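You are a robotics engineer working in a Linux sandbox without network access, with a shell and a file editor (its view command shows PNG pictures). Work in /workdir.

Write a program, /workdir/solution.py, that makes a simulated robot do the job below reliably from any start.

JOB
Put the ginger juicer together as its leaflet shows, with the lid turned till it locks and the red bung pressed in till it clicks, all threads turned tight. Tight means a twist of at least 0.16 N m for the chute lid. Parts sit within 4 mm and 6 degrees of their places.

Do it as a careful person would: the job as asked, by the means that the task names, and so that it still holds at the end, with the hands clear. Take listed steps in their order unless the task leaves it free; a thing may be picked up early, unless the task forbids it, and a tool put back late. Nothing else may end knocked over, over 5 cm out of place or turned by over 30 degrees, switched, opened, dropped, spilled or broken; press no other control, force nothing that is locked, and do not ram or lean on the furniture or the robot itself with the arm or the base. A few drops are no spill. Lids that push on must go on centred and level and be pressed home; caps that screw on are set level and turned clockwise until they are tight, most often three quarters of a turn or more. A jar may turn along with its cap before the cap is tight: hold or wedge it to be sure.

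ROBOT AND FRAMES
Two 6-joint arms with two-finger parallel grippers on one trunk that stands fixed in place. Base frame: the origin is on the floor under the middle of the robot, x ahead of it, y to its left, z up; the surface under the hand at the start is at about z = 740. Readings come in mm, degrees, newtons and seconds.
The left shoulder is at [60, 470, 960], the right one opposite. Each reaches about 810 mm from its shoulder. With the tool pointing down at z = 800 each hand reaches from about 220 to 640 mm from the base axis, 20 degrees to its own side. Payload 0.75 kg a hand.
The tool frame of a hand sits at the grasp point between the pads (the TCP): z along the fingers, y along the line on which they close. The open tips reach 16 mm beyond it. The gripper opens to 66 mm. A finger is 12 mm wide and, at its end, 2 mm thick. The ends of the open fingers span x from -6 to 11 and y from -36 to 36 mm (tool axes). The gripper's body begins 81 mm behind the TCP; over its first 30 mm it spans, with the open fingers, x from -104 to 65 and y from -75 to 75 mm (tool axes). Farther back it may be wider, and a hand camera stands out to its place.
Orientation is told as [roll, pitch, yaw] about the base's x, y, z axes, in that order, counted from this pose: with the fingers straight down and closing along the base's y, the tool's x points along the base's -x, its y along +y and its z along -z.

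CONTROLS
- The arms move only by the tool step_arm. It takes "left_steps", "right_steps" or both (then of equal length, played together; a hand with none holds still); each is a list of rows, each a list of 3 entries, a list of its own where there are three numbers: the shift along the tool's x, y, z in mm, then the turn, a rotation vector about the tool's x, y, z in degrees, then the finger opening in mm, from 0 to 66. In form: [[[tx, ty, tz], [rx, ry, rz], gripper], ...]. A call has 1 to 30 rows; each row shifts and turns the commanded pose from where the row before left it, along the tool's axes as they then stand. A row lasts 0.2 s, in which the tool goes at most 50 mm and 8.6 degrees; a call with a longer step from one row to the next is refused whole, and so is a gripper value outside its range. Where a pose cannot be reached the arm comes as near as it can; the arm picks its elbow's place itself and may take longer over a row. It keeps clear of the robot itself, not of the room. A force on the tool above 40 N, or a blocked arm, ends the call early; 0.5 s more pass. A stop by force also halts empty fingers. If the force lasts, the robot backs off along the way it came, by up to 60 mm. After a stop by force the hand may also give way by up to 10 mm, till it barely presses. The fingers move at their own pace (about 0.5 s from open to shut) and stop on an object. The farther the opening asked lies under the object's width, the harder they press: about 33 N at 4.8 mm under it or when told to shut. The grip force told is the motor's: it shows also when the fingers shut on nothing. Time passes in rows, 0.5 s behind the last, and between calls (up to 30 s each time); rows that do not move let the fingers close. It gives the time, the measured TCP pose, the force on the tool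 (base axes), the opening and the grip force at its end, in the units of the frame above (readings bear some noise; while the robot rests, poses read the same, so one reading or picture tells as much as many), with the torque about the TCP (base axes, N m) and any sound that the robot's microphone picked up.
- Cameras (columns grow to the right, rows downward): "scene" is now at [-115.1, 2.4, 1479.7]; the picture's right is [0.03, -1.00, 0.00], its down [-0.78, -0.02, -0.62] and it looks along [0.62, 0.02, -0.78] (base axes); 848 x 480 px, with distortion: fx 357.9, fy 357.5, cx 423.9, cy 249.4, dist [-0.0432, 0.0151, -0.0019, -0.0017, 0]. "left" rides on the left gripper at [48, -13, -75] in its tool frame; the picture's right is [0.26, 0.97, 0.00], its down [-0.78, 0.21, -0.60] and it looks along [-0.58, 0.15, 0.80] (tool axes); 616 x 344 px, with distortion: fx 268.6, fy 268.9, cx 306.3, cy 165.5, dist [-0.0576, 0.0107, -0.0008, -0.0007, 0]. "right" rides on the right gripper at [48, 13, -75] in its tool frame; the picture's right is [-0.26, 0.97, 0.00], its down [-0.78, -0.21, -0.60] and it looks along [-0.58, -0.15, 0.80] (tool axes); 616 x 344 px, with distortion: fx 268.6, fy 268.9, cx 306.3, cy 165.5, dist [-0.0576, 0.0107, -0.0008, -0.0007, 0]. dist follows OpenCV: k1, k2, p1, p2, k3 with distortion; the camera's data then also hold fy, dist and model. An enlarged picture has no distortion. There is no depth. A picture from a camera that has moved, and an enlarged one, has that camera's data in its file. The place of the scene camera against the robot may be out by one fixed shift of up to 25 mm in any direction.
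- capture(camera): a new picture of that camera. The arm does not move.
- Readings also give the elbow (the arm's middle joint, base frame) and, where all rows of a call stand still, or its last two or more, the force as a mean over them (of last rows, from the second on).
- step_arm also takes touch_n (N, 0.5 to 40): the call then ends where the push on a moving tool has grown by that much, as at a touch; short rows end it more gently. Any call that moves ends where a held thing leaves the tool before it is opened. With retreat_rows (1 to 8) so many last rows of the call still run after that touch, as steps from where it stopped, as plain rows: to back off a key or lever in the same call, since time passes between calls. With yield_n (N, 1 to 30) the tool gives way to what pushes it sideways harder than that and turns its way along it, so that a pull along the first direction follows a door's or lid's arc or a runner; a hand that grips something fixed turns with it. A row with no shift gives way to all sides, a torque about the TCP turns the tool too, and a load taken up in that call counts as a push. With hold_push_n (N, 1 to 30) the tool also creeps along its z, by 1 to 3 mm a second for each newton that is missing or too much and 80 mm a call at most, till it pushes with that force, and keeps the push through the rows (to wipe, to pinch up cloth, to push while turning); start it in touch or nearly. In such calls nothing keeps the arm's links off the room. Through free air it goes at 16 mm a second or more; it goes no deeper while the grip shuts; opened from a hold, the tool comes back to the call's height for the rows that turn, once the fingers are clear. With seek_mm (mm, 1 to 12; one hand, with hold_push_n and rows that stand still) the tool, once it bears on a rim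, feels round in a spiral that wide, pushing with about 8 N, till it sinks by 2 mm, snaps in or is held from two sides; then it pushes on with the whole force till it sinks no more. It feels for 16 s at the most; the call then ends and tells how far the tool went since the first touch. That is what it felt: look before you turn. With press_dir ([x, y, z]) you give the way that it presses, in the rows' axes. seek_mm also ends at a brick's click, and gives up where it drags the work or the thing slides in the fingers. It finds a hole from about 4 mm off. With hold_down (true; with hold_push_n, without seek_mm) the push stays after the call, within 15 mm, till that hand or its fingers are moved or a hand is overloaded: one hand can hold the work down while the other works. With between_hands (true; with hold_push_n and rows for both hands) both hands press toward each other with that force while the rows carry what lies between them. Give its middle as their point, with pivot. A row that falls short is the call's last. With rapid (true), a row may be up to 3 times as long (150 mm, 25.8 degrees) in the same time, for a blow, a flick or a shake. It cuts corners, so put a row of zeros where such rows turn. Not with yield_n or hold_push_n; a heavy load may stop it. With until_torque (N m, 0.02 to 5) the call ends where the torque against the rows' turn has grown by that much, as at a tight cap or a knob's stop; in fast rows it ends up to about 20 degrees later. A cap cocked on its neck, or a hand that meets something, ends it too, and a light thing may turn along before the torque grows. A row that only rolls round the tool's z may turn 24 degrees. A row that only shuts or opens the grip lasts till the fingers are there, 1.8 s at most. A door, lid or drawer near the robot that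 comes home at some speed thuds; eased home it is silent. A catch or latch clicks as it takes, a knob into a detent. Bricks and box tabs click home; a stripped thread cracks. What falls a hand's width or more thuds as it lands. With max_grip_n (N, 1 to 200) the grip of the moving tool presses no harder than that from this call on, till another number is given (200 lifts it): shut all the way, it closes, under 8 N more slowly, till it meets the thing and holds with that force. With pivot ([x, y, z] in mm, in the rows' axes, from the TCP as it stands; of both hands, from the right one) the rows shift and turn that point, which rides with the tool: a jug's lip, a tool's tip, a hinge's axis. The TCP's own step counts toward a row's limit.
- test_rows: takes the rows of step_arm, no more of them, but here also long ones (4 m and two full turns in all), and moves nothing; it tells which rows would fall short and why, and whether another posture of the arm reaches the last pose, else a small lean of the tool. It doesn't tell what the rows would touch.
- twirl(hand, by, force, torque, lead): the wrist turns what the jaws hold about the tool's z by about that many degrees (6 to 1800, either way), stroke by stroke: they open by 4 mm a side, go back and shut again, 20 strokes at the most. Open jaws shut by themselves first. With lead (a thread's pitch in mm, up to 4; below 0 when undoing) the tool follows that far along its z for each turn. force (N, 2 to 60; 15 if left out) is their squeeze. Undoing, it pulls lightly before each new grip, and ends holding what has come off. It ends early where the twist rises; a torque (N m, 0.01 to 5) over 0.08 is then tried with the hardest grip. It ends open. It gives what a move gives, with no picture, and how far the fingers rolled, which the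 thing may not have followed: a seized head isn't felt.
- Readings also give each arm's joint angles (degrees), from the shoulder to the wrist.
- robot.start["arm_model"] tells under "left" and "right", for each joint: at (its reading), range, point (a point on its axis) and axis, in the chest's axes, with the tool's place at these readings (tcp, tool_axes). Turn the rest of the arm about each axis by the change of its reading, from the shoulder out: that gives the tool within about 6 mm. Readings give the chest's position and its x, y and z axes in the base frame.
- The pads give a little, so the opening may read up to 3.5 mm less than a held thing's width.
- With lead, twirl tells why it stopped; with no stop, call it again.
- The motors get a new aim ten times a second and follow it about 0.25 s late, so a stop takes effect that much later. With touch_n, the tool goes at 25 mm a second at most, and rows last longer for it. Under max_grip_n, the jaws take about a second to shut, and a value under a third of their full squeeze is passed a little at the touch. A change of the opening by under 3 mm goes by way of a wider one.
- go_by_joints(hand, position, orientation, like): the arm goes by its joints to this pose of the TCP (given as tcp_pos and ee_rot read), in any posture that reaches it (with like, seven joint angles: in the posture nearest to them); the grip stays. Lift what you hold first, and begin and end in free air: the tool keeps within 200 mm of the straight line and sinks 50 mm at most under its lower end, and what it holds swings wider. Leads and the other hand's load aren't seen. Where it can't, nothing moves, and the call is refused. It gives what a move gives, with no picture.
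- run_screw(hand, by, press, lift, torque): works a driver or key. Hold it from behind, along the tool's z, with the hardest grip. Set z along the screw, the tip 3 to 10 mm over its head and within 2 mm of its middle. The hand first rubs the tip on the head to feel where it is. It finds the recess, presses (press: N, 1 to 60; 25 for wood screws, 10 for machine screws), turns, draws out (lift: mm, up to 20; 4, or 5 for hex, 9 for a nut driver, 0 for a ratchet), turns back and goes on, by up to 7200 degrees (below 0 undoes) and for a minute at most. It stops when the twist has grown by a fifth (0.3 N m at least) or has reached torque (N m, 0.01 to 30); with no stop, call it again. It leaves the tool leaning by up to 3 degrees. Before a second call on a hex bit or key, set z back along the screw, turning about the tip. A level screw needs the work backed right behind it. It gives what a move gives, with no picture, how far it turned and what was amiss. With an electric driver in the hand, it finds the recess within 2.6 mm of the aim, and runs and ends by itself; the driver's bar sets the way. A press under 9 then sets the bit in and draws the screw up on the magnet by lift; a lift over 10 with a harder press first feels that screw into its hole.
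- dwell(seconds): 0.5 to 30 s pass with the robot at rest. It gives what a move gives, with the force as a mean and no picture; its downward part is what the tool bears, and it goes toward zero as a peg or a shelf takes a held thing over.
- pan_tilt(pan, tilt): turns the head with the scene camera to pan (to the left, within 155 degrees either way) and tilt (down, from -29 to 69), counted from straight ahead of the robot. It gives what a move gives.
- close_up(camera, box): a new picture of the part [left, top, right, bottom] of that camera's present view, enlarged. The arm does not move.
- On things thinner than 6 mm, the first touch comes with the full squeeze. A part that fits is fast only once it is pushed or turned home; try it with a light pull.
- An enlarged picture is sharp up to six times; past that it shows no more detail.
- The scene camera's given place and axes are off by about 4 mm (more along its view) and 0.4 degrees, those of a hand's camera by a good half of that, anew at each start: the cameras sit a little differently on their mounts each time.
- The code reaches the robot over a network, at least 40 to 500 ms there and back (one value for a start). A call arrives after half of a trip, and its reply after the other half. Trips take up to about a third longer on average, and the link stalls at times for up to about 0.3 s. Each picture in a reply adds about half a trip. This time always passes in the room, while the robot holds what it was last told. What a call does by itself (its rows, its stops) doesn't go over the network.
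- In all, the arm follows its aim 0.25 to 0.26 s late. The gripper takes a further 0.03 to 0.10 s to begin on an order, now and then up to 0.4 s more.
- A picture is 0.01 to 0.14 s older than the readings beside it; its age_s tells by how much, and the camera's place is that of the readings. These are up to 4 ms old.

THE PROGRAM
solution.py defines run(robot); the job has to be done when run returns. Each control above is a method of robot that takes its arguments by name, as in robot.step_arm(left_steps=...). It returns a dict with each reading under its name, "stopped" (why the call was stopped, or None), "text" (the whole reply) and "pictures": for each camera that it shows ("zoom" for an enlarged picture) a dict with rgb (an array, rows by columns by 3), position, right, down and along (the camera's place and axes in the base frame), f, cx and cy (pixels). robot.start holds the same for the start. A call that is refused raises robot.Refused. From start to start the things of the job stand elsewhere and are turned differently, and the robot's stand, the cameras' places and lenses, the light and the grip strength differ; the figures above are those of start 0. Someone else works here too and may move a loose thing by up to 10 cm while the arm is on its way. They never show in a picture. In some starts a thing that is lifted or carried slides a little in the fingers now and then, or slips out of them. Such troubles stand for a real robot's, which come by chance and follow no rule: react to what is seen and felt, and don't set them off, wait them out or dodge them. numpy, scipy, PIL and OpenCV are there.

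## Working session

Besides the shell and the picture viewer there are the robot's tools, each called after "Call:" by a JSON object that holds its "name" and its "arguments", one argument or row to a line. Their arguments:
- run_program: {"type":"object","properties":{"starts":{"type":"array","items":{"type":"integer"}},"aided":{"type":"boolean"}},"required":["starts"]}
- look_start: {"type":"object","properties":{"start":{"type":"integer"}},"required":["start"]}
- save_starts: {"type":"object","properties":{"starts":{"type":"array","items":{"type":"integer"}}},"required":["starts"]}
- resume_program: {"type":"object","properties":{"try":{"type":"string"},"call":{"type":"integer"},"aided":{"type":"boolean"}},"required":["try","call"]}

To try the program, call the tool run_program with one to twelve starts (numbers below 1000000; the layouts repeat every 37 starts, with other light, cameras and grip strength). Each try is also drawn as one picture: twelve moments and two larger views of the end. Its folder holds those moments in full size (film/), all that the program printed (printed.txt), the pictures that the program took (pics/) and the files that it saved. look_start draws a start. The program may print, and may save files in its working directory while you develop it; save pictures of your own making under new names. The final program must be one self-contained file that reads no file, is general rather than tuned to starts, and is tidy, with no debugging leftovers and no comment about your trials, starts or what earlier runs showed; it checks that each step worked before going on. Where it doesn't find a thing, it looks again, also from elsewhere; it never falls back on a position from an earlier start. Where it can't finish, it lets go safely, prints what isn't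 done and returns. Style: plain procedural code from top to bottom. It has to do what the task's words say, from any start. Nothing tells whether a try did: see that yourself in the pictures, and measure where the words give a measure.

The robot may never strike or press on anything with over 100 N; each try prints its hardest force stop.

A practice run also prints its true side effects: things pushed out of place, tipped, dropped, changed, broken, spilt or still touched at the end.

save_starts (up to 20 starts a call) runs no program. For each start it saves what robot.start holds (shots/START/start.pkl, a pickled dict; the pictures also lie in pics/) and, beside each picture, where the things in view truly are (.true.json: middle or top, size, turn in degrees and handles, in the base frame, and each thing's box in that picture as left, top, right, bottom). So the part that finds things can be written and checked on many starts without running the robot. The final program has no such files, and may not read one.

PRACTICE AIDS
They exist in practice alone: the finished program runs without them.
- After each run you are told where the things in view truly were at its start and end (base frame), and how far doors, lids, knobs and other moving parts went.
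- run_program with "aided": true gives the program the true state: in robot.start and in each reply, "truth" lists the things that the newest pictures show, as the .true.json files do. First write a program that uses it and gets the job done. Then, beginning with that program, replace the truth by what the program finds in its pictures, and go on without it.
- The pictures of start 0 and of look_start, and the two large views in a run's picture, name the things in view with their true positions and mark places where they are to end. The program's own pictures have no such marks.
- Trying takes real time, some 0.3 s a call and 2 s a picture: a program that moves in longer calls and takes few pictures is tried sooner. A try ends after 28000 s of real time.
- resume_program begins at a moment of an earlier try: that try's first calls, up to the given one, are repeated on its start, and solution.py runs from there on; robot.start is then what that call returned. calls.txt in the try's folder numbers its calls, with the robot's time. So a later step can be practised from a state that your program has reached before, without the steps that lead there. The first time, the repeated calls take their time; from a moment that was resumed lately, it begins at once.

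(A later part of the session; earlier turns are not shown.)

View /tmp/m.png

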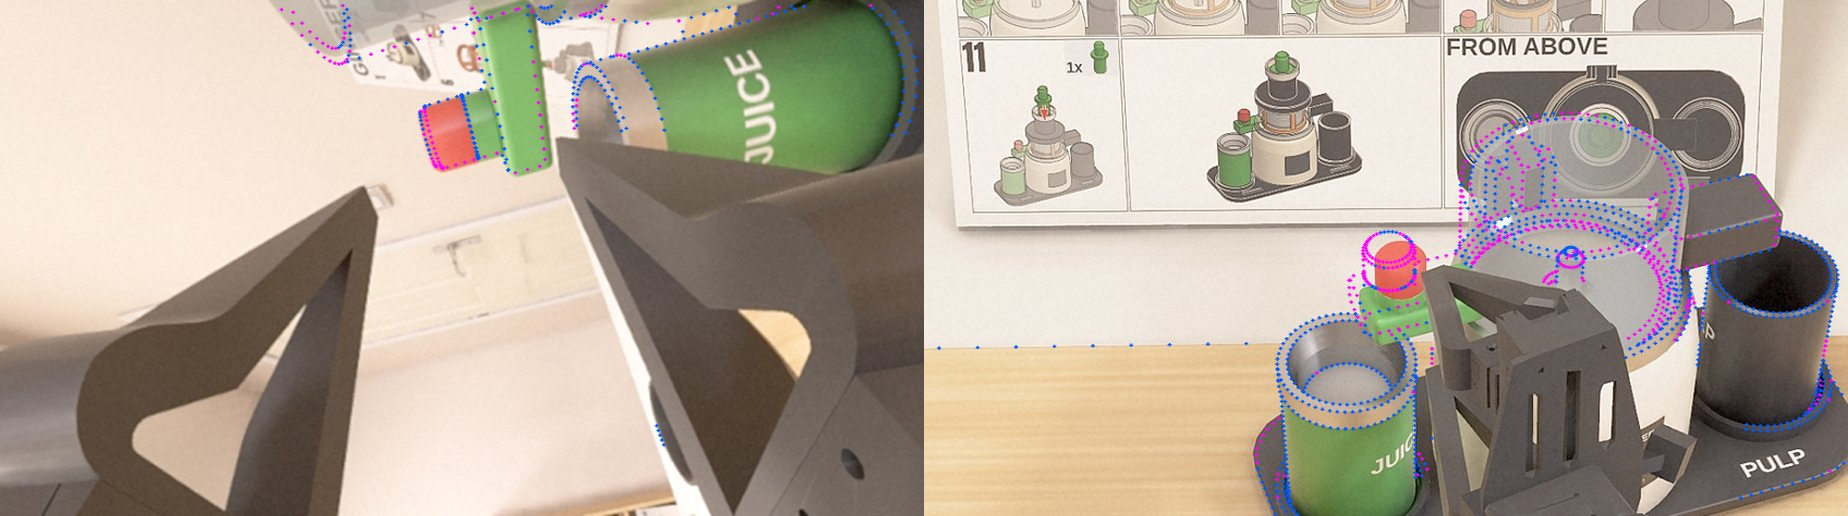

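```bash
cd /workdir; ls; wc -l src/*.py; ls runs | tail -20
```

```text
dev
pics
runs
shots
solution.py
src
start0
   235 src/10_geometry.py
   122 src/20_shapes.py
   185 src/30_fitting.py
    60 src/40_arm.py
   185 src/50_motion.py
   134 src/55_routes.py
   165 src/60_looking.py
   291 src/65_survey.py
   155 src/68_finding.py
   168 src/70_planning.py
   271 src/80_handling.py
   104 src/82_fetching.py
   163 src/85_fastening.py
    99 src/90_main.py
  2337 total
038_start46
038_start48
038_start49
038_start51
038_start52
038_start53
038_start54
039_start6
040_start16
040_start17
040_start18
040_start19
040_start20
040_start21
040_start23
040_start24
040_start25
040_start26
040_start28
040_start9
```

```bash
cd /workdir; cat src/0*.py src/10_geometry.py src/20_shapes.py
```

```text
import collections
import contextlib
import functools
import itertools

import cv2
import numpy as np
from scipy.ndimage import maximum_filter
from scipy.spatial import ConvexHull, cKDTree
from scipy.spatial.transform import Rotation

UP = np.array([0.0, 0.0, 1.0])


# ---------------------------------------------------------------- poses

def unit(v):
    v = np.asarray(v, float)
    return v / np.maximum(np.linalg.norm(v, axis=-1, keepdims=True), 1e-12)


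def turn(vector_deg):
    return cv2.Rodrigues(np.radians(np.asarray(vector_deg, float)))[0]


def turn_of(R):
    return Rotation.from_matrix(R).as_rotvec(degrees=True)


def frame(p=(0, 0, 0), R=None):
    T = np.eye(4)
    T[:3, 3] = p
    if R is not None:
        T[:3, :3] = R
    return T


def inverse(T):
    return frame(-T[:3, :3].T @ T[:3, 3], T[:3, :3].T)


def apply(T, points):
    return np.asarray(points, float) @ T[:3, :3].T + T[:3, 3]


def twist(six, pivot):
    """The motion that shifts by six[:3] (mm) and turns by six[3:] (degrees) about the pivot."""
    R = turn(six[3:])
    return frame(pivot + six[:3] - R @ pivot, R)


def between(A, B, share):
    return frame(A[:3, 3] + share * (B[:3, 3] - A[:3, 3]), turn(share * turn_of(B[:3, :3] @ A[:3, :3].T)) @ A[:3, :3])


def angle_between(a, b):
    return float(np.degrees(np.arccos(np.clip(unit(a) @ unit(b), -1, 1))))


def swing(a, b):
    """The shortest rotation that takes direction a to direction b."""
    axis = np.cross(a, b)
    if np.linalg.norm(axis) < 1e-9:
        axis = np.cross(a, [0.8, 0.6, 0.0])
    return turn(unit(axis) * angle_between(a, b))


def heading(degrees):
    return np.array([np.cos(np.radians(degrees)), np.sin(np.radians(degrees)), 0.0])


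def bearing(v):
    return float(np.degrees(np.arctan2(v[1], v[0])))


def wrap(degrees):
    return (degrees + 180.0) % 360.0 - 180.0


# ---------------------------------------------------------------- solids

def lathe(profile, colour, at=(0, 0), drawn=True):
    """A solid of revolution. The profile (radius, height) runs up the outside and down the inside."""
    a = np.array(profile, float)
    b = np.roll(a, -1, axis=0)
    normal = unit(np.c_[b[:, 1] - a[:, 1], a[:, 0] - b[:, 0]])
    before = np.roll(normal, 1, axis=0)
    centre = np.array([at[0], at[1], 0.0])
    edges = [np.zeros((0, 10))]
    for (r, z), n0, n1 in zip(a, before, normal):
        if drawn and r > 0 and n0 @ n1 < 0.9:
            phi = np.linspace(0, 2 * np.pi, int(24 + 1.2 * r), endpoint=False)
            out = np.c_[np.cos(phi), np.sin(phi), 0 * phi]
            n = unit(n0 + n1)
            edges.append(np.c_[centre + r * out + z * UP, np.cross(UP, out), n[0] * out + n[1] * UP, np.ones_like(phi)])
    used = a[:, 0] + b[:, 0] > 0
    return dict(a=a[used], b=b[used], normal=normal[used], centre=centre, colour=colour, drawn=drawn,
                edges=np.vstack(edges), profile=a)


def block(corners, colour, drawn=True, pitch=4.0):
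    """The convex solid around some points."""
    corners = np.array(corners, float)
    hull = ConvexHull(corners)
    edges = [np.zeros((0, 10))]
    for i, (face, others) in enumerate(zip(hull.simplices, hull.neighbors)):
        for k, j in enumerate(others):
            n0, n1 = hull.equations[i, :3], hull.equations[j, :3]
            if drawn and j > i and n0 @ n1 < 0.85:
                p, q = corners[np.delete(face, k)]
                count = int(np.clip(np.linalg.norm(q - p) / pitch, 1, 40))
                s = (np.arange(count)[:, None] + 0.5) / count
                edges.append(np.c_[p + s * (q - p), np.tile(np.r_[unit(q - p), unit(n0 + n1), 1.0], (count, 1))])
    planes = np.unique(hull.equations.round(6), axis=0)
    return dict(planes=planes, corners=corners[hull.vertices], colour=colour, drawn=drawn, edges=np.vstack(edges))


def box(x, y, z, colour, **options):
    return block([(a, b, c) for a in x for b in y for c in z], colour, **options)


def slab(half_x, half_y, radius, z, colour, **options):
    """A plate with rounded corners."""
    outline = [(sx * (half_x - radius + radius * np.cos(a)), sy * (half_y - radius + radius * np.sin(a)))
               for sx in (-1, 1) for sy in (-1, 1) for a in np.radians(np.arange(0, 91, 22.5))]
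    return block([(x, y, h) for x, y in outline for h in z], colour, **options)


def skin_of(solid, pitch=5.0):
    """Points all over a solid's surface, with their normals."""
    out = []
    if 'planes' in solid:
        hull = ConvexHull(solid['corners'])
        for face, plane in zip(hull.simplices, hull.equations):
            p, q, r = solid['corners'][face]
            n = int(np.clip(max(np.linalg.norm(q - p), np.linalg.norm(r - p), np.linalg.norm(r - q)) / pitch, 1, 30))
            out += [np.r_[p + (q - p) * i / n + (r - p) * j / n, plane[:3]] for i in range(n + 1) for j in range(n + 1 - i)]
        out = np.array(out)
        return out[np.unique(np.round(out[:, :3] / (0.7 * pitch)), axis=0, return_index=True)[1]]
    for a, b, n in zip(solid['a'], solid['b'], solid['normal']):
        count = int(np.ceil(np.linalg.norm(b - a) / pitch))
        for r, z in a + (b - a) * (np.arange(count)[:, None] + 0.5) / count:
            phi = np.linspace(0, 2 * np.pi, int(4 + 2 * np.pi * r / pitch), endpoint=False)
            radial = np.c_[np.cos(phi), np.sin(phi), 0 * phi]
            out.append(np.c_[solid['centre'] + r * radial + z * UP, n[0] * radial + n[1] * UP])
    return np.vstack(out)


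def shape(*solids, pitch=5.0, cord=None):
    """A rigid thing made of solids and perhaps a round cord (path, radius), with creases, surface points and bounding ball."""
    solids = [dict(s, skin=skin_of(s, pitch)) for s in solids]
    skin = np.vstack([s['skin'] for s in solids])
    middle = (skin[:, :3].min(0) + skin[:, :3].max(0)) / 2
    return dict(solids=solids, edges=np.vstack([s['edges'] for s in solids]), skin=skin, middle=middle, cord=cord,
                colours=np.concatenate([[s['colour']] * len(s['skin']) for s in solids]),
                reach=np.linalg.norm(skin[:, :3] - middle, axis=1).max() + 3)


def hides(form, points, eye):
    """Which points (in the shape's frame) the shape hides from the eye."""
    hidden = np.zeros(len(points), bool)
    ray = eye - points
    s = np.clip(((form['middle'] - points) * ray).sum(1) / (ray * ray).sum(1), 0, 1)
    near = np.flatnonzero(np.linalg.norm(points + s[:, None] * ray - form['middle'], axis=1) < form['reach'])
    for solid in form['solids']:
        if solid['colour'] == 'clear' or not len(near):
            continue
        o, d = points[near], ray[near]
        if 'planes' in solid:
            height = o @ solid['planes'][:, :3].T + solid['planes'][:, 3]
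            rate = d @ solid['planes'][:, :3].T + 1e-9
            t = -height / rate
            hit = np.maximum(np.where(rate < 0, t, 0).max(1), 0) < np.minimum(np.where(rate > 0, t, 1).min(1), 1)
        else:
            o = o - solid['centre']
            z0 = solid['a'][:, 1]
            rise = solid['b'][:, 1] - z0
            rise = np.where(np.abs(rise) < 0.01, 0.01, rise)
            slope = (solid['b'][:, 0] - solid['a'][:, 0]) / rise
            r, dr = solid['a'][:, 0] + slope * (o[:, 2:] - z0), slope * d[:, 2:]
            A = (d[:, :2] ** 2).sum(1)[:, None] - dr * dr + 1e-9
            B = (o[:, :2] * d[:, :2]).sum(1)[:, None] - r * dr
            disc = B * B - A * ((o[:, :2] ** 2).sum(1)[:, None] - r * r)
            root = np.sqrt(np.maximum(disc, 0))
            hit = np.zeros(len(near), bool)
            for t in ((-B - root) / A, (-B + root) / A):
                along = (o[:, 2:] + t * d[:, 2:] - z0) / rise
                hit |= ((disc > 0) & (t > 0) & (t < 1) & (along >= 0) & (along <= 1)).any(1)
        hidden[near[hit]] = True
        near = near[~hit]
    return hidden


def outline_of(form, eye):
    """Creases and contour lines seen from the eye: rows of point, tangent, outward normal, weight."""
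    rows = [form['edges']]
    if form['cord']:
        path, radius = form['cord']
        along = unit(np.gradient(path, axis=0))
        out = unit(np.cross(along, path - eye))
        rows += [np.c_[path + s * radius * out, along, s * out, np.ones(len(path))] for s in (-1, 1)]
    for solid in form['solids']:
        if 'planes' in solid or not solid['drawn']:
            continue
        e = eye - solid['centre']
        away, towards = max(np.hypot(e[0], e[1]), 1e-6), np.arctan2(e[1], e[0])
        for a, b, n in zip(solid['a'], solid['b'], solid['normal']):
            count = int(np.linalg.norm(b - a) / 3.0)
            c = (a[0] - n[1] / n[0] * (e[2] - a[1])) / away if n[0] > 0.1 else 9
            if count and abs(c) < 0.98:
                rz = a + (b - a) * (np.arange(count)[:, None] + 0.5) / count
                for phi in (towards + np.arccos(c), towards - np.arccos(c)):
                    out = np.array([np.cos(phi), np.sin(phi), 0.0])
                    same = np.r_[n[0] * UP - n[1] * out, n[0] * out + n[1] * UP, 1.0]
                    rows.append(np.c_[solid['centre'] + rz[:, :1] * out + rz[:, 1:] * UP, np.tile(same, (count, 1))])
    return np.vstack(rows)


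def gap_to(form, points):
    """Distance of points (in the shape's frame) from the shape; negative inside."""
    gap = np.full(len(points), 1e3)
    for solid in form['solids']:
        if 'planes' in solid:
            own = (points @ solid['planes'][:, :3].T + solid['planes'][:, 3]).max(1)
        else:
            q = points - solid['centre']
            r, z = np.hypot(q[:, 0], q[:, 1])[:, None], q[:, 2:]
            (r0, z0), (dr, dz) = solid['a'].T, (solid['b'] - solid['a']).T
            s = np.clip(((r - r0) * dr + (z - z0) * dz) / (dr * dr + dz * dz), 0, 1)
            own = np.hypot(r - r0 - s * dr, z - z0 - s * dz).min(1)
            crossed = ((z0 > z) != (z0 + dz > z)) & (r < r0 + dr * (z - z0) / np.where(dz == 0, 1, dz))
            own = np.where(crossed.sum(1) % 2, -own, own)
        gap = np.minimum(gap, own)
    return gap



# ---------------------------------------------------------------- the juicer, the board and the hands (mm)

TABLE_Z, BOARD_Z = 740.0, 752.0
DECK_X, DECK_Z = 192.0, 843.0
BOARD_HALF = np.array([379.7, 167.3])
RING_X = 99.1
HOLDER_DEPTH = 6.0


def cup_shape(colour):
    return shape(lathe([(0, 0), (27.1, 0), (28.4, 1.3), (28.4, 72), (25.4, 72), (25.4, 3), (0, 3)], colour))


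def base_shape():
    solids = [slab(135.8, 59.8, 33.2, (0, 9.4), 'dark'),
              lathe([(0, 9.4), (58.2, 9.4), (58.2, 81.9), (51.9, 99.5), (0, 99.5)], 'white'),
              lathe([(45.6, 99.8), (51.2, 99.8), (51.2, 109), (47.6, 109), (45.6, 106)], 'steel'),
              lathe([(0, 100), (5.4, 100), (5.4, 121), (2.7, 125), (0, 125)], 'steel'),
              box((-13.2, 13.2), (53.3, 64.9), (60, 94.3), 'fork')]
    for s in (-1, 1):
        solids.append(lathe([(29.6, 9.4), (34.1, 9.4), (34.1, 17), (30.9, 17), (29.6, 14.7)], 'dark', at=(s * RING_X, 0)))
        solids.append(block([(s * x, y, z) for y in (53.3, 64.9)
                             for x, z in ((6, 94.3), (13.9, 94.3), (13.9, 127.8), (9.7, 127.8), (6, 121))], 'fork'))
    return shape(*solids)


def auger_shape():
    s = np.linspace(0, 1, 80)
    radius = 22.2 - 4.0 * s
    thread = np.c_[radius * np.cos(4 * np.pi * s), radius * np.sin(4 * np.pi * s), 7.0 + 29.4 * s]
    return shape(lathe([(0, 0), (22.3, 0), (16, 40), (0, 40)], 'brown'),
                 lathe([(0, 40), (8, 40), (8, 53.9), (6.7, 55.2), (0, 55.2)], 'steel'), cord=(thread, 3.9))


def leaflet_shape():
    def leaning(solid, middle, colour, **options):
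        return block((solid['corners'][:, ::-1] + middle) @ turn([0, -30, 0]), colour, **options)
    return shape(leaning(box((-149, 149), (-209, 209), (0, 2), 'white'), (0, 0, 149), 'white'),
                 leaning(slab(32.5, 73.3, 18, (-1, 0), 'dark'), (0, -120, 44), 'dark'),
                 leaning(slab(12, 32, 8, (-1, 0), 'dark'), (0, 40, 32), 'dark', drawn=False), pitch=14)


SHAPES = {
    'board': shape(slab(*BOARD_HALF, 8.4, (0, 12), 'wood'), pitch=40),
    'leaflet': leaflet_shape(),
    'base': base_shape(),
    'holder': shape(lathe([(7, 0), (15.9, 0), (15.9, 13.9), (7, 13.9)], 'wood'), pitch=3.5),
    'juice cup': cup_shape('green'),
    'pulp cup': cup_shape('dark'),
    'sieve': shape(lathe([(0, 0), (21.5, 0), (23.5, 2), (23.5, 14), (29.1, 14), (29.1, 24.1), (24.9, 24.1), (20.8, 14.2),
                          (18.9, 4.1), (0, 4.1)], 'grey'), pitch=4),
    'bowl': shape(lathe([(8.8, 0), (42.7, 0), (44.6, 1.9), (44.6, 61.4), (40.9, 61.4), (40.9, 5.2), (8.8, 5.2)], 'clear'),
                  box((-91.3, -43), (-11.7, 11.7), (13, 25.3), 'green'),
                  lathe([(6.1, 25.3), (10.4, 25.3), (10.4, 33.8), (6.1, 33.8)], 'green', at=(-77.3, 0)),
                  box((43, 89.2), (-14.6, 14.6), (14, 31.8), 'dark'),
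                  box((-4.6, 4.6), (43, 63.6), (12.6, 35.8), 'dark')),
    'bung': shape(lathe([(0, 0), (4, 0), (5.5, 1.5), (5.5, 8), (10.4, 8), (10.4, 20.3), (9.2, 22.2), (0, 22.2)], 'red'), pitch=3),
    'cage': shape(lathe([(35, 40), (39.7, 40), (39.7, 49.9), (36.1, 49.9), (35, 48.3)], 'orange'),
                  lathe([(35, 0), (37, 0), (39.7, 2.8), (39.7, 6.8), (35, 6.8)], 'orange'), pitch=4),
    'strainer': shape(lathe([(30.4, 44.7), (33.7, 44.7), (33.7, 55.6), (31.3, 55.6), (30.4, 54)], 'dark'),
                      lathe([(30.4, 8.6), (33.7, 8.6), (33.7, 44.7), (30.4, 44.7)], 'mesh', drawn=False),
                      lathe([(29, 0), (31.3, 0), (32.2, 3), (32.2, 8.6), (27, 8.6)], 'dark')),
    'auger': auger_shape(),
    'lid': shape(lathe([(45.5, 0), (49.1, 0), (49.1, 12.7), (48, 14.6), (24.3, 14.6), (24.3, 53.3), (21, 53.3), (19.8, 51.7),
                        (19.8, 10.6), (45.5, 10.6)], 'dark')),
    'hopper': shape(lathe([(15.7, 0), (17.4, 0), (18.8, 1.4), (18.8, 14), (23, 14), (29.5, 19.9), (29.5, 32), (25.85, 32),
                           (25.85, 20.2), (15.7, 18.4)], 'white'), pitch=4),
    'pusher': shape(lathe([(0, 0), (12.5, 0), (14.2, 1.7), (14.2, 43.9), (20.9, 43.9), (20.9, 48.9), (11, 48.9), (12.5, 73),
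                           (11.7, 76), (10.1, 78), (0, 78)], 'green'), pitch=4),
}


def part(seat, entry, into, grips, fall=0.0, sinks=0.0):
    """Where a part is set on the base, how far above that it starts to engage, what takes it, how it can be held
    (radius and height of the pads' middle, thickness there, and 1 from the top or -1 from the bottom),
    how far it may slide home by itself, and how much lower it ends when it is fastened."""
    return dict(seat=np.array(seat, float), entry=entry, into=into, grips=grips, fall=fall, sinks=sinks)


CUP_GRIPS = [(0, 58, 56.8, 1), (26.9, 67, 3.0, 1), (0, 24, 56.8, -1)]
PARTS = {
    'juice cup': part((-RING_X, 0, 9.4), 8, 'base', CUP_GRIPS),
    'pulp cup': part((RING_X, 0, 9.4), 8, 'base', CUP_GRIPS),
    'sieve': part((-RING_X, 0, 67.4), 14, 'juice cup', [(0, 20.5, 58.2, 1), (27, 20.5, 4.2, 1), (0, 6, 47.0, -1)], fall=2),
    'bowl': part((0, 0, 100), 25, 'base', [(42.7, 54.5, 3.7, 1)]),
    'bung': part((-77.3, 0, 132.1), 2, 'bowl', [(0, 17, 20.8, 1), (0, 13, 20.8, -1)], sinks=6.3),
    'cage': part((0, 0, 105.2), 56, 'bowl', [(37.4, 45, 4.7, 1), (37.4, 4, 4.7, -1)], fall=19),
    'strainer': part((0, 0, 105.2), 56, 'cage', [(32, 50.5, 3.3, 1), (30, 4.5, 4.5, -1)], fall=12),
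    'auger': part((0, 0, 105.2), 56, 'strainer', [(0, 49, 16.0, 1), (0, 12, 46.0, -1)], fall=4),
    'lid': part((0, 0, 156), 6, 'bowl', [(0, 40, 48.6, 1), (47.3, 5, 3.6, -1)], sinks=3.0),
    'hopper': part((0, 0, 189), 17, 'lid', [(0, 27, 59.0, 1), (27.7, 27.5, 3.7, 1), (0, 7, 37.6, -1)]),
    'pusher': part((0, 0, 165), 56, 'hopper', [(0, 65, 24.0, 1), (0, 24, 28.4, -1)], fall=2),
}

WIDEST = 66.0
PAD = np.array([3.9, 0.0, 12.0])


def finger_solids(side, spare):
    """The end and the root of a finger whose tip touches y = 0, thickened by some spare."""
    def level(z, x0, x1, y0, y1):
        return [(x, side * y, z) for x in (x0 - spare, x1 + spare) for y in (y0 - spare, y1 + spare)]
    waist = level(-25, -15.2, 17.2, 3.7, 19.1)
    end = block(level(16 + spare, -1, 8.8, -0.1, 1.8) + waist, 'dark', drawn=not spare, pitch=1.5)
    edges = end['edges']
    end['edges'] = edges[(edges[:, 2] > -24) & ((edges[:, 6] < 0.3) | (side * edges[:, 7] > -0.3))]
    root = block(waist + level(-46, -26, 27, 5.6, 26.5) + level(-54, -27, 28.5, 6.5, 27) + level(-72, -19, 19, 7, 27),
                 'dark', drawn=False)
    return end, root


FINGER_ENDS = {side: shape(finger_solids(side, 0)[0], pitch=4.5) for side in (-1, 1)}
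FINGER_ROOTS = {side: shape(finger_solids(side, 0)[1], pitch=14) for side in (-1, 1)}
FINGER_SCREENS = {side: shape(*finger_solids(side, 1.2), pitch=14) for side in (-1, 1)}
PALM = shape(box((-20, 20), (-76, 76), (-100, -69), 'dark', drawn=False),
             box((19, 65), (-24, 24), (-111, -65), 'dark', drawn=False),
             block([(x, y, z) for y in (-25, 25) for x, z in ((-19, -81), (-104, -88), (-112, -100), (-100, -145), (-19, -135))],
                   'dark', drawn=False),
             box((-40, 30), (-32, 32), (-215, -100), 'dark', drawn=False), pitch=16)
LIMB = shape(lathe([(0, -20), (36, -20), (36, 320), (0, 320)], 'dark', drawn=False), pitch=25)cat: 'src/0*.py': No such file or directory
```

```bash
cd /workdir; cat src/30_fitting.py src/60_looking.py
```

```text
# ---------------------------------------------------------------- fitting models to pictures

PIXEL_CENTRE = 0.5
DIRECTIONS = 6


def view_of(picture):
    R = np.column_stack([picture['right'], picture['down'], picture['along']]).astype(float)
    u, _, vt = np.linalg.svd(R)
    return dict(T=frame(picture['position'], u @ vt), image=np.asarray(picture['rgb'], np.float32)[..., :3],
                f=np.array([picture['f'], picture.get('fy', picture['f'])]), c=np.array([picture['cx'], picture['cy']]),
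                dist=np.array(picture.get('dist', np.zeros(5)), float), screens=[])


def project(view, points):
    """Pixels and depths of points in the room."""
    p = (np.atleast_2d(points) - view['T'][:3, 3]) @ view['T'][:3, :3]
    x, y = np.clip(p[:, :2] / np.maximum(p[:, 2:], 1.0), -2, 2).T
    if view['dist'].any():
        k1, k2, p1, p2, k3 = view['dist']
        r2 = x * x + y * y
        grow = 1 + r2 * (k1 + r2 * (k2 + r2 * k3))
        x, y = x * grow + 2 * p1 * x * y + p2 * (r2 + 2 * x * x), y * grow + p1 * (r2 + 2 * y * y) + 2 * p2 * x * y
    return np.column_stack([x, y]) * view['f'] + (view['c'] - PIXEL_CENTRE), p[:, 2]


def in_picture(view, pixels, depth, margin=3):
    h, w = view['image'].shape[:2]
    return (depth > 25) & (pixels > margin).all(1) & (pixels[:, 0] < w - 1 - margin) & (pixels[:, 1] < h - 1 - margin)


def unhidden(view, points, bodies):
    free = np.ones(len(points), bool)
    for body in bodies:
        back = inverse(body['T'])
        free[free] = ~hides(body['shape'], apply(back, points[free]), apply(back, view['T'][:3, 3]))
    return free


def edges_in(view, body, others=(), most=5000):
    """The visible edge points of a body: places in the room, pixels, and normals in the picture."""
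    T = body['T']
    rows = outline_of(body['shape'], apply(inverse(T), view['T'][:3, 3]))
    rows = rows[::1 + len(rows) // most]
    points = apply(T, rows[:, :3])
    pixels, depth = project(view, points)
    keep = in_picture(view, pixels, depth)
    lifted = apply(T, rows[keep, :3] + 0.25 * rows[keep, 6:9])
    keep[keep] = unhidden(view, lifted, [body] + [b for b in others if b is not body] + view['screens'])
    points, pixels = points[keep], pixels[keep]
    along = unit(project(view, points + 0.1 * rows[keep, 3:6] @ T[:3, :3].T)[0] - pixels)
    return points, pixels, np.c_[-along[:, 1], along[:, 0]]


def edge_profiles(view, pixels, normals, span):
    """How strongly the picture changes across each edge point, from -span to span pixels along its normal."""
    steps = np.arange(-span - 1, span + 2, dtype=np.float32)
    line = pixels[:, None] + steps[None, :, None] * normals[:, None]
    side = np.c_[normals[:, 1], -normals[:, 0]][:, None]
    colour = sum(cv2.remap(view['image'], (line + k * side).astype(np.float32), None, cv2.INTER_LINEAR,
                           borderMode=cv2.BORDER_REPLICATE) for k in (-2, -1, 0, 1, 2)) / 5
    level = (colour[:, 2:] + colour[:, :-2]).mean(2) / 2
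    return np.linalg.norm(colour[:, 2:] - colour[:, :-2], axis=2) / np.sqrt(0.4 + level / 200)


def edge_peaks(profiles, span, count=6):
    """The best few edges on each profile: offsets in pixels and strengths from 0 to 1."""
    left, mid, right = profiles[:, :-2], profiles[:, 1:-1], profiles[:, 2:]
    power = np.maximum(mid - 4.0, 0)
    strength = np.where((mid > left) & (mid >= right), power / (power + 14.0), 0)
    offset = np.arange(-span + 1, span) + 0.5 * (left - right) / np.minimum(left - 2 * mid + right, -1e-6)
    best = np.argsort(-strength, axis=1)[:, :count]
    strength = np.take_along_axis(strength, best, 1)
    return np.where(strength > 0, np.take_along_axis(offset, best, 1), 1e3), strength


def freedom(members, pivot, mm, degrees, axes=None):
    """Bodies and views that may be off together, by about so many mm along and degrees about three axes."""
    axes = np.eye(3) if axes is None else axes
    root = np.zeros((6, 6))
    root[:3, :3], root[3:, 3:] = axes * np.broadcast_to(mm, 3), axes * np.broadcast_to(degrees, 3)
    return dict(members=list(members), pivot=np.array(pivot, float), root=root)


def gather(views, bodies, others, freedoms, spread, widest):
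    """Edge evidence for all bodies in all views, and how each edge point moves with the unknowns."""
    found = []
    for view in views:
        for body in bodies:
            signs = [any(m is body for m in f['members']) - any(m is view for m in f['members']) for f in freedoms]
            if not any(signs):
                continue
            points, pixels, normals = edges_in(view, body, list(bodies) + list(others))
            if len(points) < 4:
                continue
            pull = np.column_stack([((project(view, points + 0.1 * e)[0] - pixels) * normals).sum(1) * 10 for e in np.eye(3)])
            J = np.hstack([s * np.c_[pull, np.radians(np.cross(points - f['pivot'], pull))] @ f['root']
                           for s, f in zip(signs, freedoms)])
            span = int(np.clip(2.5 * np.linalg.norm(J @ spread, axis=1).max() + 4, 5, widest))
            offset, strength = edge_peaks(edge_profiles(view, pixels, normals, span), span)
            found.append((J, offset, strength))
    return [np.concatenate(column) for column in zip(*found)] if found else None


def climb(J, offset, strength, start, steps, widths, trust):
    """Slide many guesses onto the edges at once; gives them, their scores and the information of the first."""
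    J32, offset, strength = J.astype(np.float32), offset.astype(np.float32), strength.astype(np.float32)
    for width in widths:
        width = np.float32(width) * np.ones((len(J), 1), np.float32) if np.isscalar(width) else width[:, None].astype(np.float32)
        miss = offset - (steps.astype(np.float32) @ J32.T)[:, :, None]
        weight = strength * np.exp(np.maximum(-0.5 * (miss / width) ** 2, -30))
        total = weight.sum(2)
        share = trust / (total + 0.15) / width[:, 0] ** 2
        information = (J32.T * (share * total)[:, None]) @ J32 + np.eye(J.shape[1])
        force = (share * (weight * miss).sum(2)) @ J - (start + steps)
        steps = steps + np.linalg.solve(information, force[:, :, None])[:, :, 0]
    score = trust * np.log(total / 0.15 + 1).sum(1) - 0.5 * ((start + steps) ** 2).sum(1)
    return steps, score, information


def fit(views, bodies, freedoms, others=(), guesses=24, rounds=3):
    """Move the members of the freedoms till the bodies' edges lie on the pictures' edges.

    Gives, for each body, the share of its visible edge points that found an edge and their number;
    each freedom is left with its shift and with the uncertainty that remains. A keyed body keeps its turn about its axis.
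    """
    size = 6 * len(freedoms)
    members = {id(m): (m, m['T'].copy()) for f in freedoms for m in f['members']}
    state, spread = np.zeros(size), np.eye(size)
    random = np.random.default_rng(0)
    for k in range(rounds):
        evidence = gather(views, bodies, others, freedoms, spread, 45)
        if evidence is None:
            break
        J, offset, strength = evidence
        thin = slice(None, None, 1 + len(J) // 450 if k < rounds - 1 else 1)
        J, offset, strength = J[thin], offset[thin], strength[thin]
        sway = np.linalg.norm(J @ spread, axis=1)
        count = guesses if k == 0 else guesses // 3 if k < rounds - 1 else 1
        steps = random.normal(size=(max(count, 1), size)) @ spread.T
        steps[0] = 0
        widths = [np.maximum(sway * s, 1.0) for s in (0.5, 0.5, 0.35, 0.25, 0.18, 0.12, 0.08)] + [1.0, 1.0, 0.8, 0.8]
        steps, score, information = climb(J, offset, strength, state, steps, widths, min(0.6, 120 / len(J)))
        state = state + steps[score.argmax()]
        remaining = np.linalg.inv(information[score.argmax()])
        spread = np.linalg.cholesky(9 * remaining / (k + 1) + np.eye(size) * 0.04 / (k + 1) ** 3)
        for m, T in members.values():
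            m['T'] = T
        for i, f in reversed(list(enumerate(freedoms))):
            own = slice(6 * i, 6 * i + 6)
            f['shift'], f['doubt'] = f['root'] @ state[own], f['root'] @ remaining[own, own] @ f['root'].T
            for m in f['members']:
                moved = twist(f['shift'], f['pivot']) @ m['T']
                m['T'] = frame(moved[:3, 3], swing(m['T'][:3, 2], moved[:3, 2]) @ m['T'][:3, :3]) if m.get('keyed') else moved
    for f in freedoms:
        f.setdefault('shift', np.zeros(6))
        f.setdefault('doubt', f['root'] @ f['root'].T)
    return support(views, bodies, others)


def direction_of(normals):
    return np.round(np.arctan2(normals[:, 1], normals[:, 0]) / np.pi * DIRECTIONS).astype(int) % DIRECTIONS


def balanced(kinds):
    """Weights that add up to one and give a rare kind more say than its numbers would."""
    weights = np.bincount(kinds)[kinds] ** -0.6
    return weights / max(weights.sum(), 1e-9)


def support(views, bodies, others=()):
    """For each body: the share of its visible edge points that lie on an edge of the picture, and their number."""
    shares = []
    for body in bodies:
        met, kinds = [np.zeros(0, bool)], [np.zeros(0, int)]
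        for v, view in enumerate(views):
            _, pixels, normals = edges_in(view, body, list(bodies) + list(others))
            if len(pixels):
                offset, strength = edge_peaks(edge_profiles(view, pixels, normals, 5), 5)
                met.append(((np.abs(offset) < 1.1) & (strength > 0.15)).any(1))
                kinds.append(direction_of(normals) + DIRECTIONS * v)
        met = np.concatenate(met)
        shares.append((float(met @ balanced(np.concatenate(kinds))), len(met)))
    return shares


# ---------------------------------------------------------------- looking with a hand's camera

def calibrate_camera(arm, reply):
    """Find where the camera sits on the hand, from the outline of the fingers in its picture."""
    view = view_of(reply['pictures'][arm['hand']])
    view['T'] = arm['nominal'] = inverse(read_pose(reply, arm['hand'])) @ view['T']
    fit([view], finger_bodies(np.eye(4), arm['width'], FINGER_ENDS), [freedom([view], view['T'][:3, 3], 2.3, 0.2)], guesses=60)
    arm['camera'], arm['views'] = view['T'], [view]


def hand_view(job, arm):
    view = view_of(job['robot'].capture(camera=arm['hand'])['pictures'][arm['hand']])
    take_readings(arm, view['T'] @ inverse(arm['nominal']))
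    T = true_pose(arm)
    view['T'], view['screens'] = T @ arm['camera'], finger_bodies(T, arm['width'], FINGER_SCREENS)
    if arm['held']:
        job['things'][arm['held']]['T'] = T @ inverse(arm['grasp'])
    return view


def middle_of(thing):
    return apply(thing['T'], thing['shape']['middle'])


def carried_by(job, name):
    """A thing and all the mounted parts that ride on it."""
    return [name] + [n for rider in job['mounted'] if PARTS[rider]['into'] == name for n in carried_by(job, rider)]


def under(name):
    """The things that a mounted part rides on, each with how far it may have slid since the last look (mm)."""
    into = PARTS[name]['into']
    return {'base': 0.3} if into == 'base' else {into: 0.9 if into == 'bowl' else 0.4, **under(into)}


def play(job, name, mm):
    """The freedom of a thing that may be off by about so many mm, staying on what it rests on."""
    thing = job['things'][name]
    members = [job['things'][n] for n in carried_by(job, name)]
    degrees = np.degrees(mm / thing['shape']['reach'])
    spin = degrees if name in ('board', 'base', 'bowl', 'auger') else 0.01
    if name in job['mounted'] or thing['T'][2, 2] > 0.9995:
        lean = min(0.5 * mm, 0.4) if name in job['mounted'] else 0.02
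        return freedom(members, thing['T'][:3, 3], [mm, mm, lean], [lean, lean, spin], thing['T'][:3, :3])
    return freedom(members, middle_of(thing), mm, [degrees, degrees, spin], thing['T'][:3, :3])


def scene_view(job, centre, size):
    """An enlarged picture from the head's camera that spans about so many mm around a point."""
    wide = job['scene']
    pixel, depth = project(wide, centre)
    height, width = wide['image'].shape[:2]
    half = np.clip(size * wide['f'][0] / depth[0] / height, 1 / 6, 1) * np.array([width, height]) / 2
    middle = np.clip(pixel[0], half, [width, height] - half)
    view = view_of(job['robot'].close_up(camera='scene', box=np.r_[middle - half, middle + half].tolist())['pictures']['zoom'])
    view['T'] = job['scene shift'] @ view['T']
    view['screens'] = [body for arm in job['arms'].values() for body in arm_bodies(arm)]
    return view


def in_view(view, thing):
    pixels, depth = project(view, middle_of(thing))
    margin = -view['f'][0] * thing['shape']['reach'] / max(depth[0], 30)
    return bool(in_picture(view, pixels, depth, margin)[0] and depth[0] < 1.6 * view['f'][0])


def way_out(T):
    """The direction nearest to straight up in which the fingers slide off what lies between them."""
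    return unit(UP - T[2, 1] * T[:3, 1])


def fit_held(job, arm, views, swings=(0,)):
    """Find how the held part sits between the pads, where it may have slid or swung; gives the freedom that it is left with."""
    thing, T = job['things'][arm['held']], true_pose(arm)
    start, pad, tries = thing['T'], apply(T, PAD), []
    for slid, swung in [(0, 0)] + list(itertools.product((0, 7, 14), swings)):
        thing['T'] = twist(np.r_[-slid * way_out(T), swung * T[:3, 1]], pad) @ start
        mm, degrees, guesses = ([4, 1.5, 4], [4, 12, 8], 100) if tries else ([1.5, 0.8, 1.5], [2, 3, 2], 40)
        slip = freedom([thing], pad, mm, degrees, T[:3, :3])
        share = fit(views, [thing], [slip], guesses=guesses)[0][0]
        tries.append((share - 0.04 * bool(tries), thing['T'], slip))
        if share > 0.87:
            break
    _, thing['T'], slip = max(tries, key=lambda entry: entry[0])
    arm['grasp'] = inverse(thing['T']) @ T
    if len(swings) > 1: say('held', [round(t[0], 2) for t in tries])  # dev
    return dict(slip, root=np.linalg.cholesky(4 * slip['doubt'] + 0.1 * np.eye(6)))


def look(job, arm, from_head=None, **loose):
    """Take a picture with the hand's camera, and one of a point from the head if asked, and correct by them the
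    hand's pose, its load and the loose things (name=mm).

    Gives, for each thing in view, the share of its edges that were seen and their number.
    """
    things = job['things']
    views = arm['views'] = [hand_view(job, arm)]
    if from_head is not None:
        views.append(scene_view(job, from_head, 190))
    slips = [fit_held(job, arm, views[:1])] if arm['held'] else []
    names = [name for name, thing in things.items()
             if name in ('board', 'base', arm['held']) or (name != 'leaflet' and any(in_view(view, thing) for view in views))]
    before = {name: thing['T'] for name, thing in things.items()}
    H = error_effects(arm)
    rig = dict(members=[views[0]] + views[0]['screens'] + [things[arm['held']] for _ in slips], pivot=true_pose(arm)[:3, 3],
               root=np.linalg.cholesky(H @ arm['doubt'] @ H.T))
    freedoms = [rig] + slips + [play(job, name, mm) for name, mm in loose.items() if name in names]
    guesses = int(np.clip(25 * np.abs(rig['root'][:3]).max() + 15 * max(loose.values(), default=0), 30, 250))
    seen = dict(zip(names, fit(views, [things[name] for name in names], freedoms, guesses=guesses)))
    standing = np.array([seen[name] for name in names if name != arm['held']])
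    seen['all'] = (standing[:, 0] @ standing[:, 1] / max(standing[:, 1].sum(), 1), int(standing[:, 1].sum()))
    if seen['all'][0] > 0.45 and seen['all'][1] > 30:
        learn_error(arm, rig['shift'], rig['doubt'])
    else:
        for name, T in before.items():
            things[name]['T'] = T
    if arm['held']:
        arm['grasp'] = inverse(things[arm['held']]['T']) @ true_pose(arm)
    report_look(job, arm, views, seen, rig)  # dev
    return seen


def well_seen(seen, name, share=0.55):
    return name in seen and seen[name][0] > share and seen[name][1] >= 20


def refit(job, views, name, starts, mm, degrees):
    """Fit a part to these views from each of some poses, the likeliest first, and keep what fits best."""
    thing, others, tries = job['things'][name], others_than(job, name), []
    for T in starts:
        thing['T'] = T
        loose = freedom([thing], middle_of(thing), mm, [degrees, degrees, degrees if name in YAWS else 0.01], T[:3, :3])
        share, count = fit(views, [thing], [loose], others, int(30 + 25 * mm))[0]
        tries.append((count * (share - 0.5) * (0.8 if tries else 1), share, thing['T']))
    say('refit', name, [(round(a), round(b, 2), T[:3, 3].round(1), round(angle_between(T[:3, 2], UP), 1)) for a, b, T in tries])  # dev
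    _, share, thing['T'] = max(tries, key=lambda entry: entry[0])
    return share


def find_key(job, view):
    """Turn the auger's model so that its thread ends at the notch in the view, which tells how its hexagon stands.

    Tells whether that was newly found.
    """
    auger = job['things']['auger']
    angles, radii = np.arange(0, 360, 1.5), np.arange(16.5, 21.6, 0.5)
    ring = apply(auger['T'], [radius * heading(angle) + 38 * UP for radius in radii for angle in angles])
    pixels, depth = project(view, ring)
    screens = view['screens'] + [dict(auger, T=raised(auger['T'], -2.5, auger['T'][:3, 2]))]
    free = (in_picture(view, pixels, depth) & unhidden(view, ring, screens)).reshape(len(radii), -1)
    colour = np.log(cv2.remap(view['image'], pixels.reshape(len(radii), -1, 2).astype(np.float32), None, cv2.INTER_LINEAR) + 20)
    steps = np.linalg.norm(np.roll(colour, 1, 1) - np.roll(colour, -1, 1), axis=2)
    steps = np.sqrt(steps * (np.roll(free, 3, 1) & np.roll(free, -3, 1))).mean(0) ** 2
    notch = angles[steps.argmax()]
    say('key', notch, round(steps.max(), 2), round(steps[np.abs(wrap(angles - notch)) > 10].max(), 2), free.mean().round(2), round(bearing((auger['T'] @ frame(R=about_z(notch)))[:3, 0])), tr_line('auger'))  # dev
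    if steps.max() < max(0.15, 1.4 * steps[np.abs(wrap(angles - notch)) > 10].max()):
        return False
    auger.update(T=auger['T'] @ frame(R=about_z(notch)), keyed=True, misfits=[])
    return True


def lacks_key(job, name):
    return name == 'auger' and not job['things'][name].get('keyed')
```

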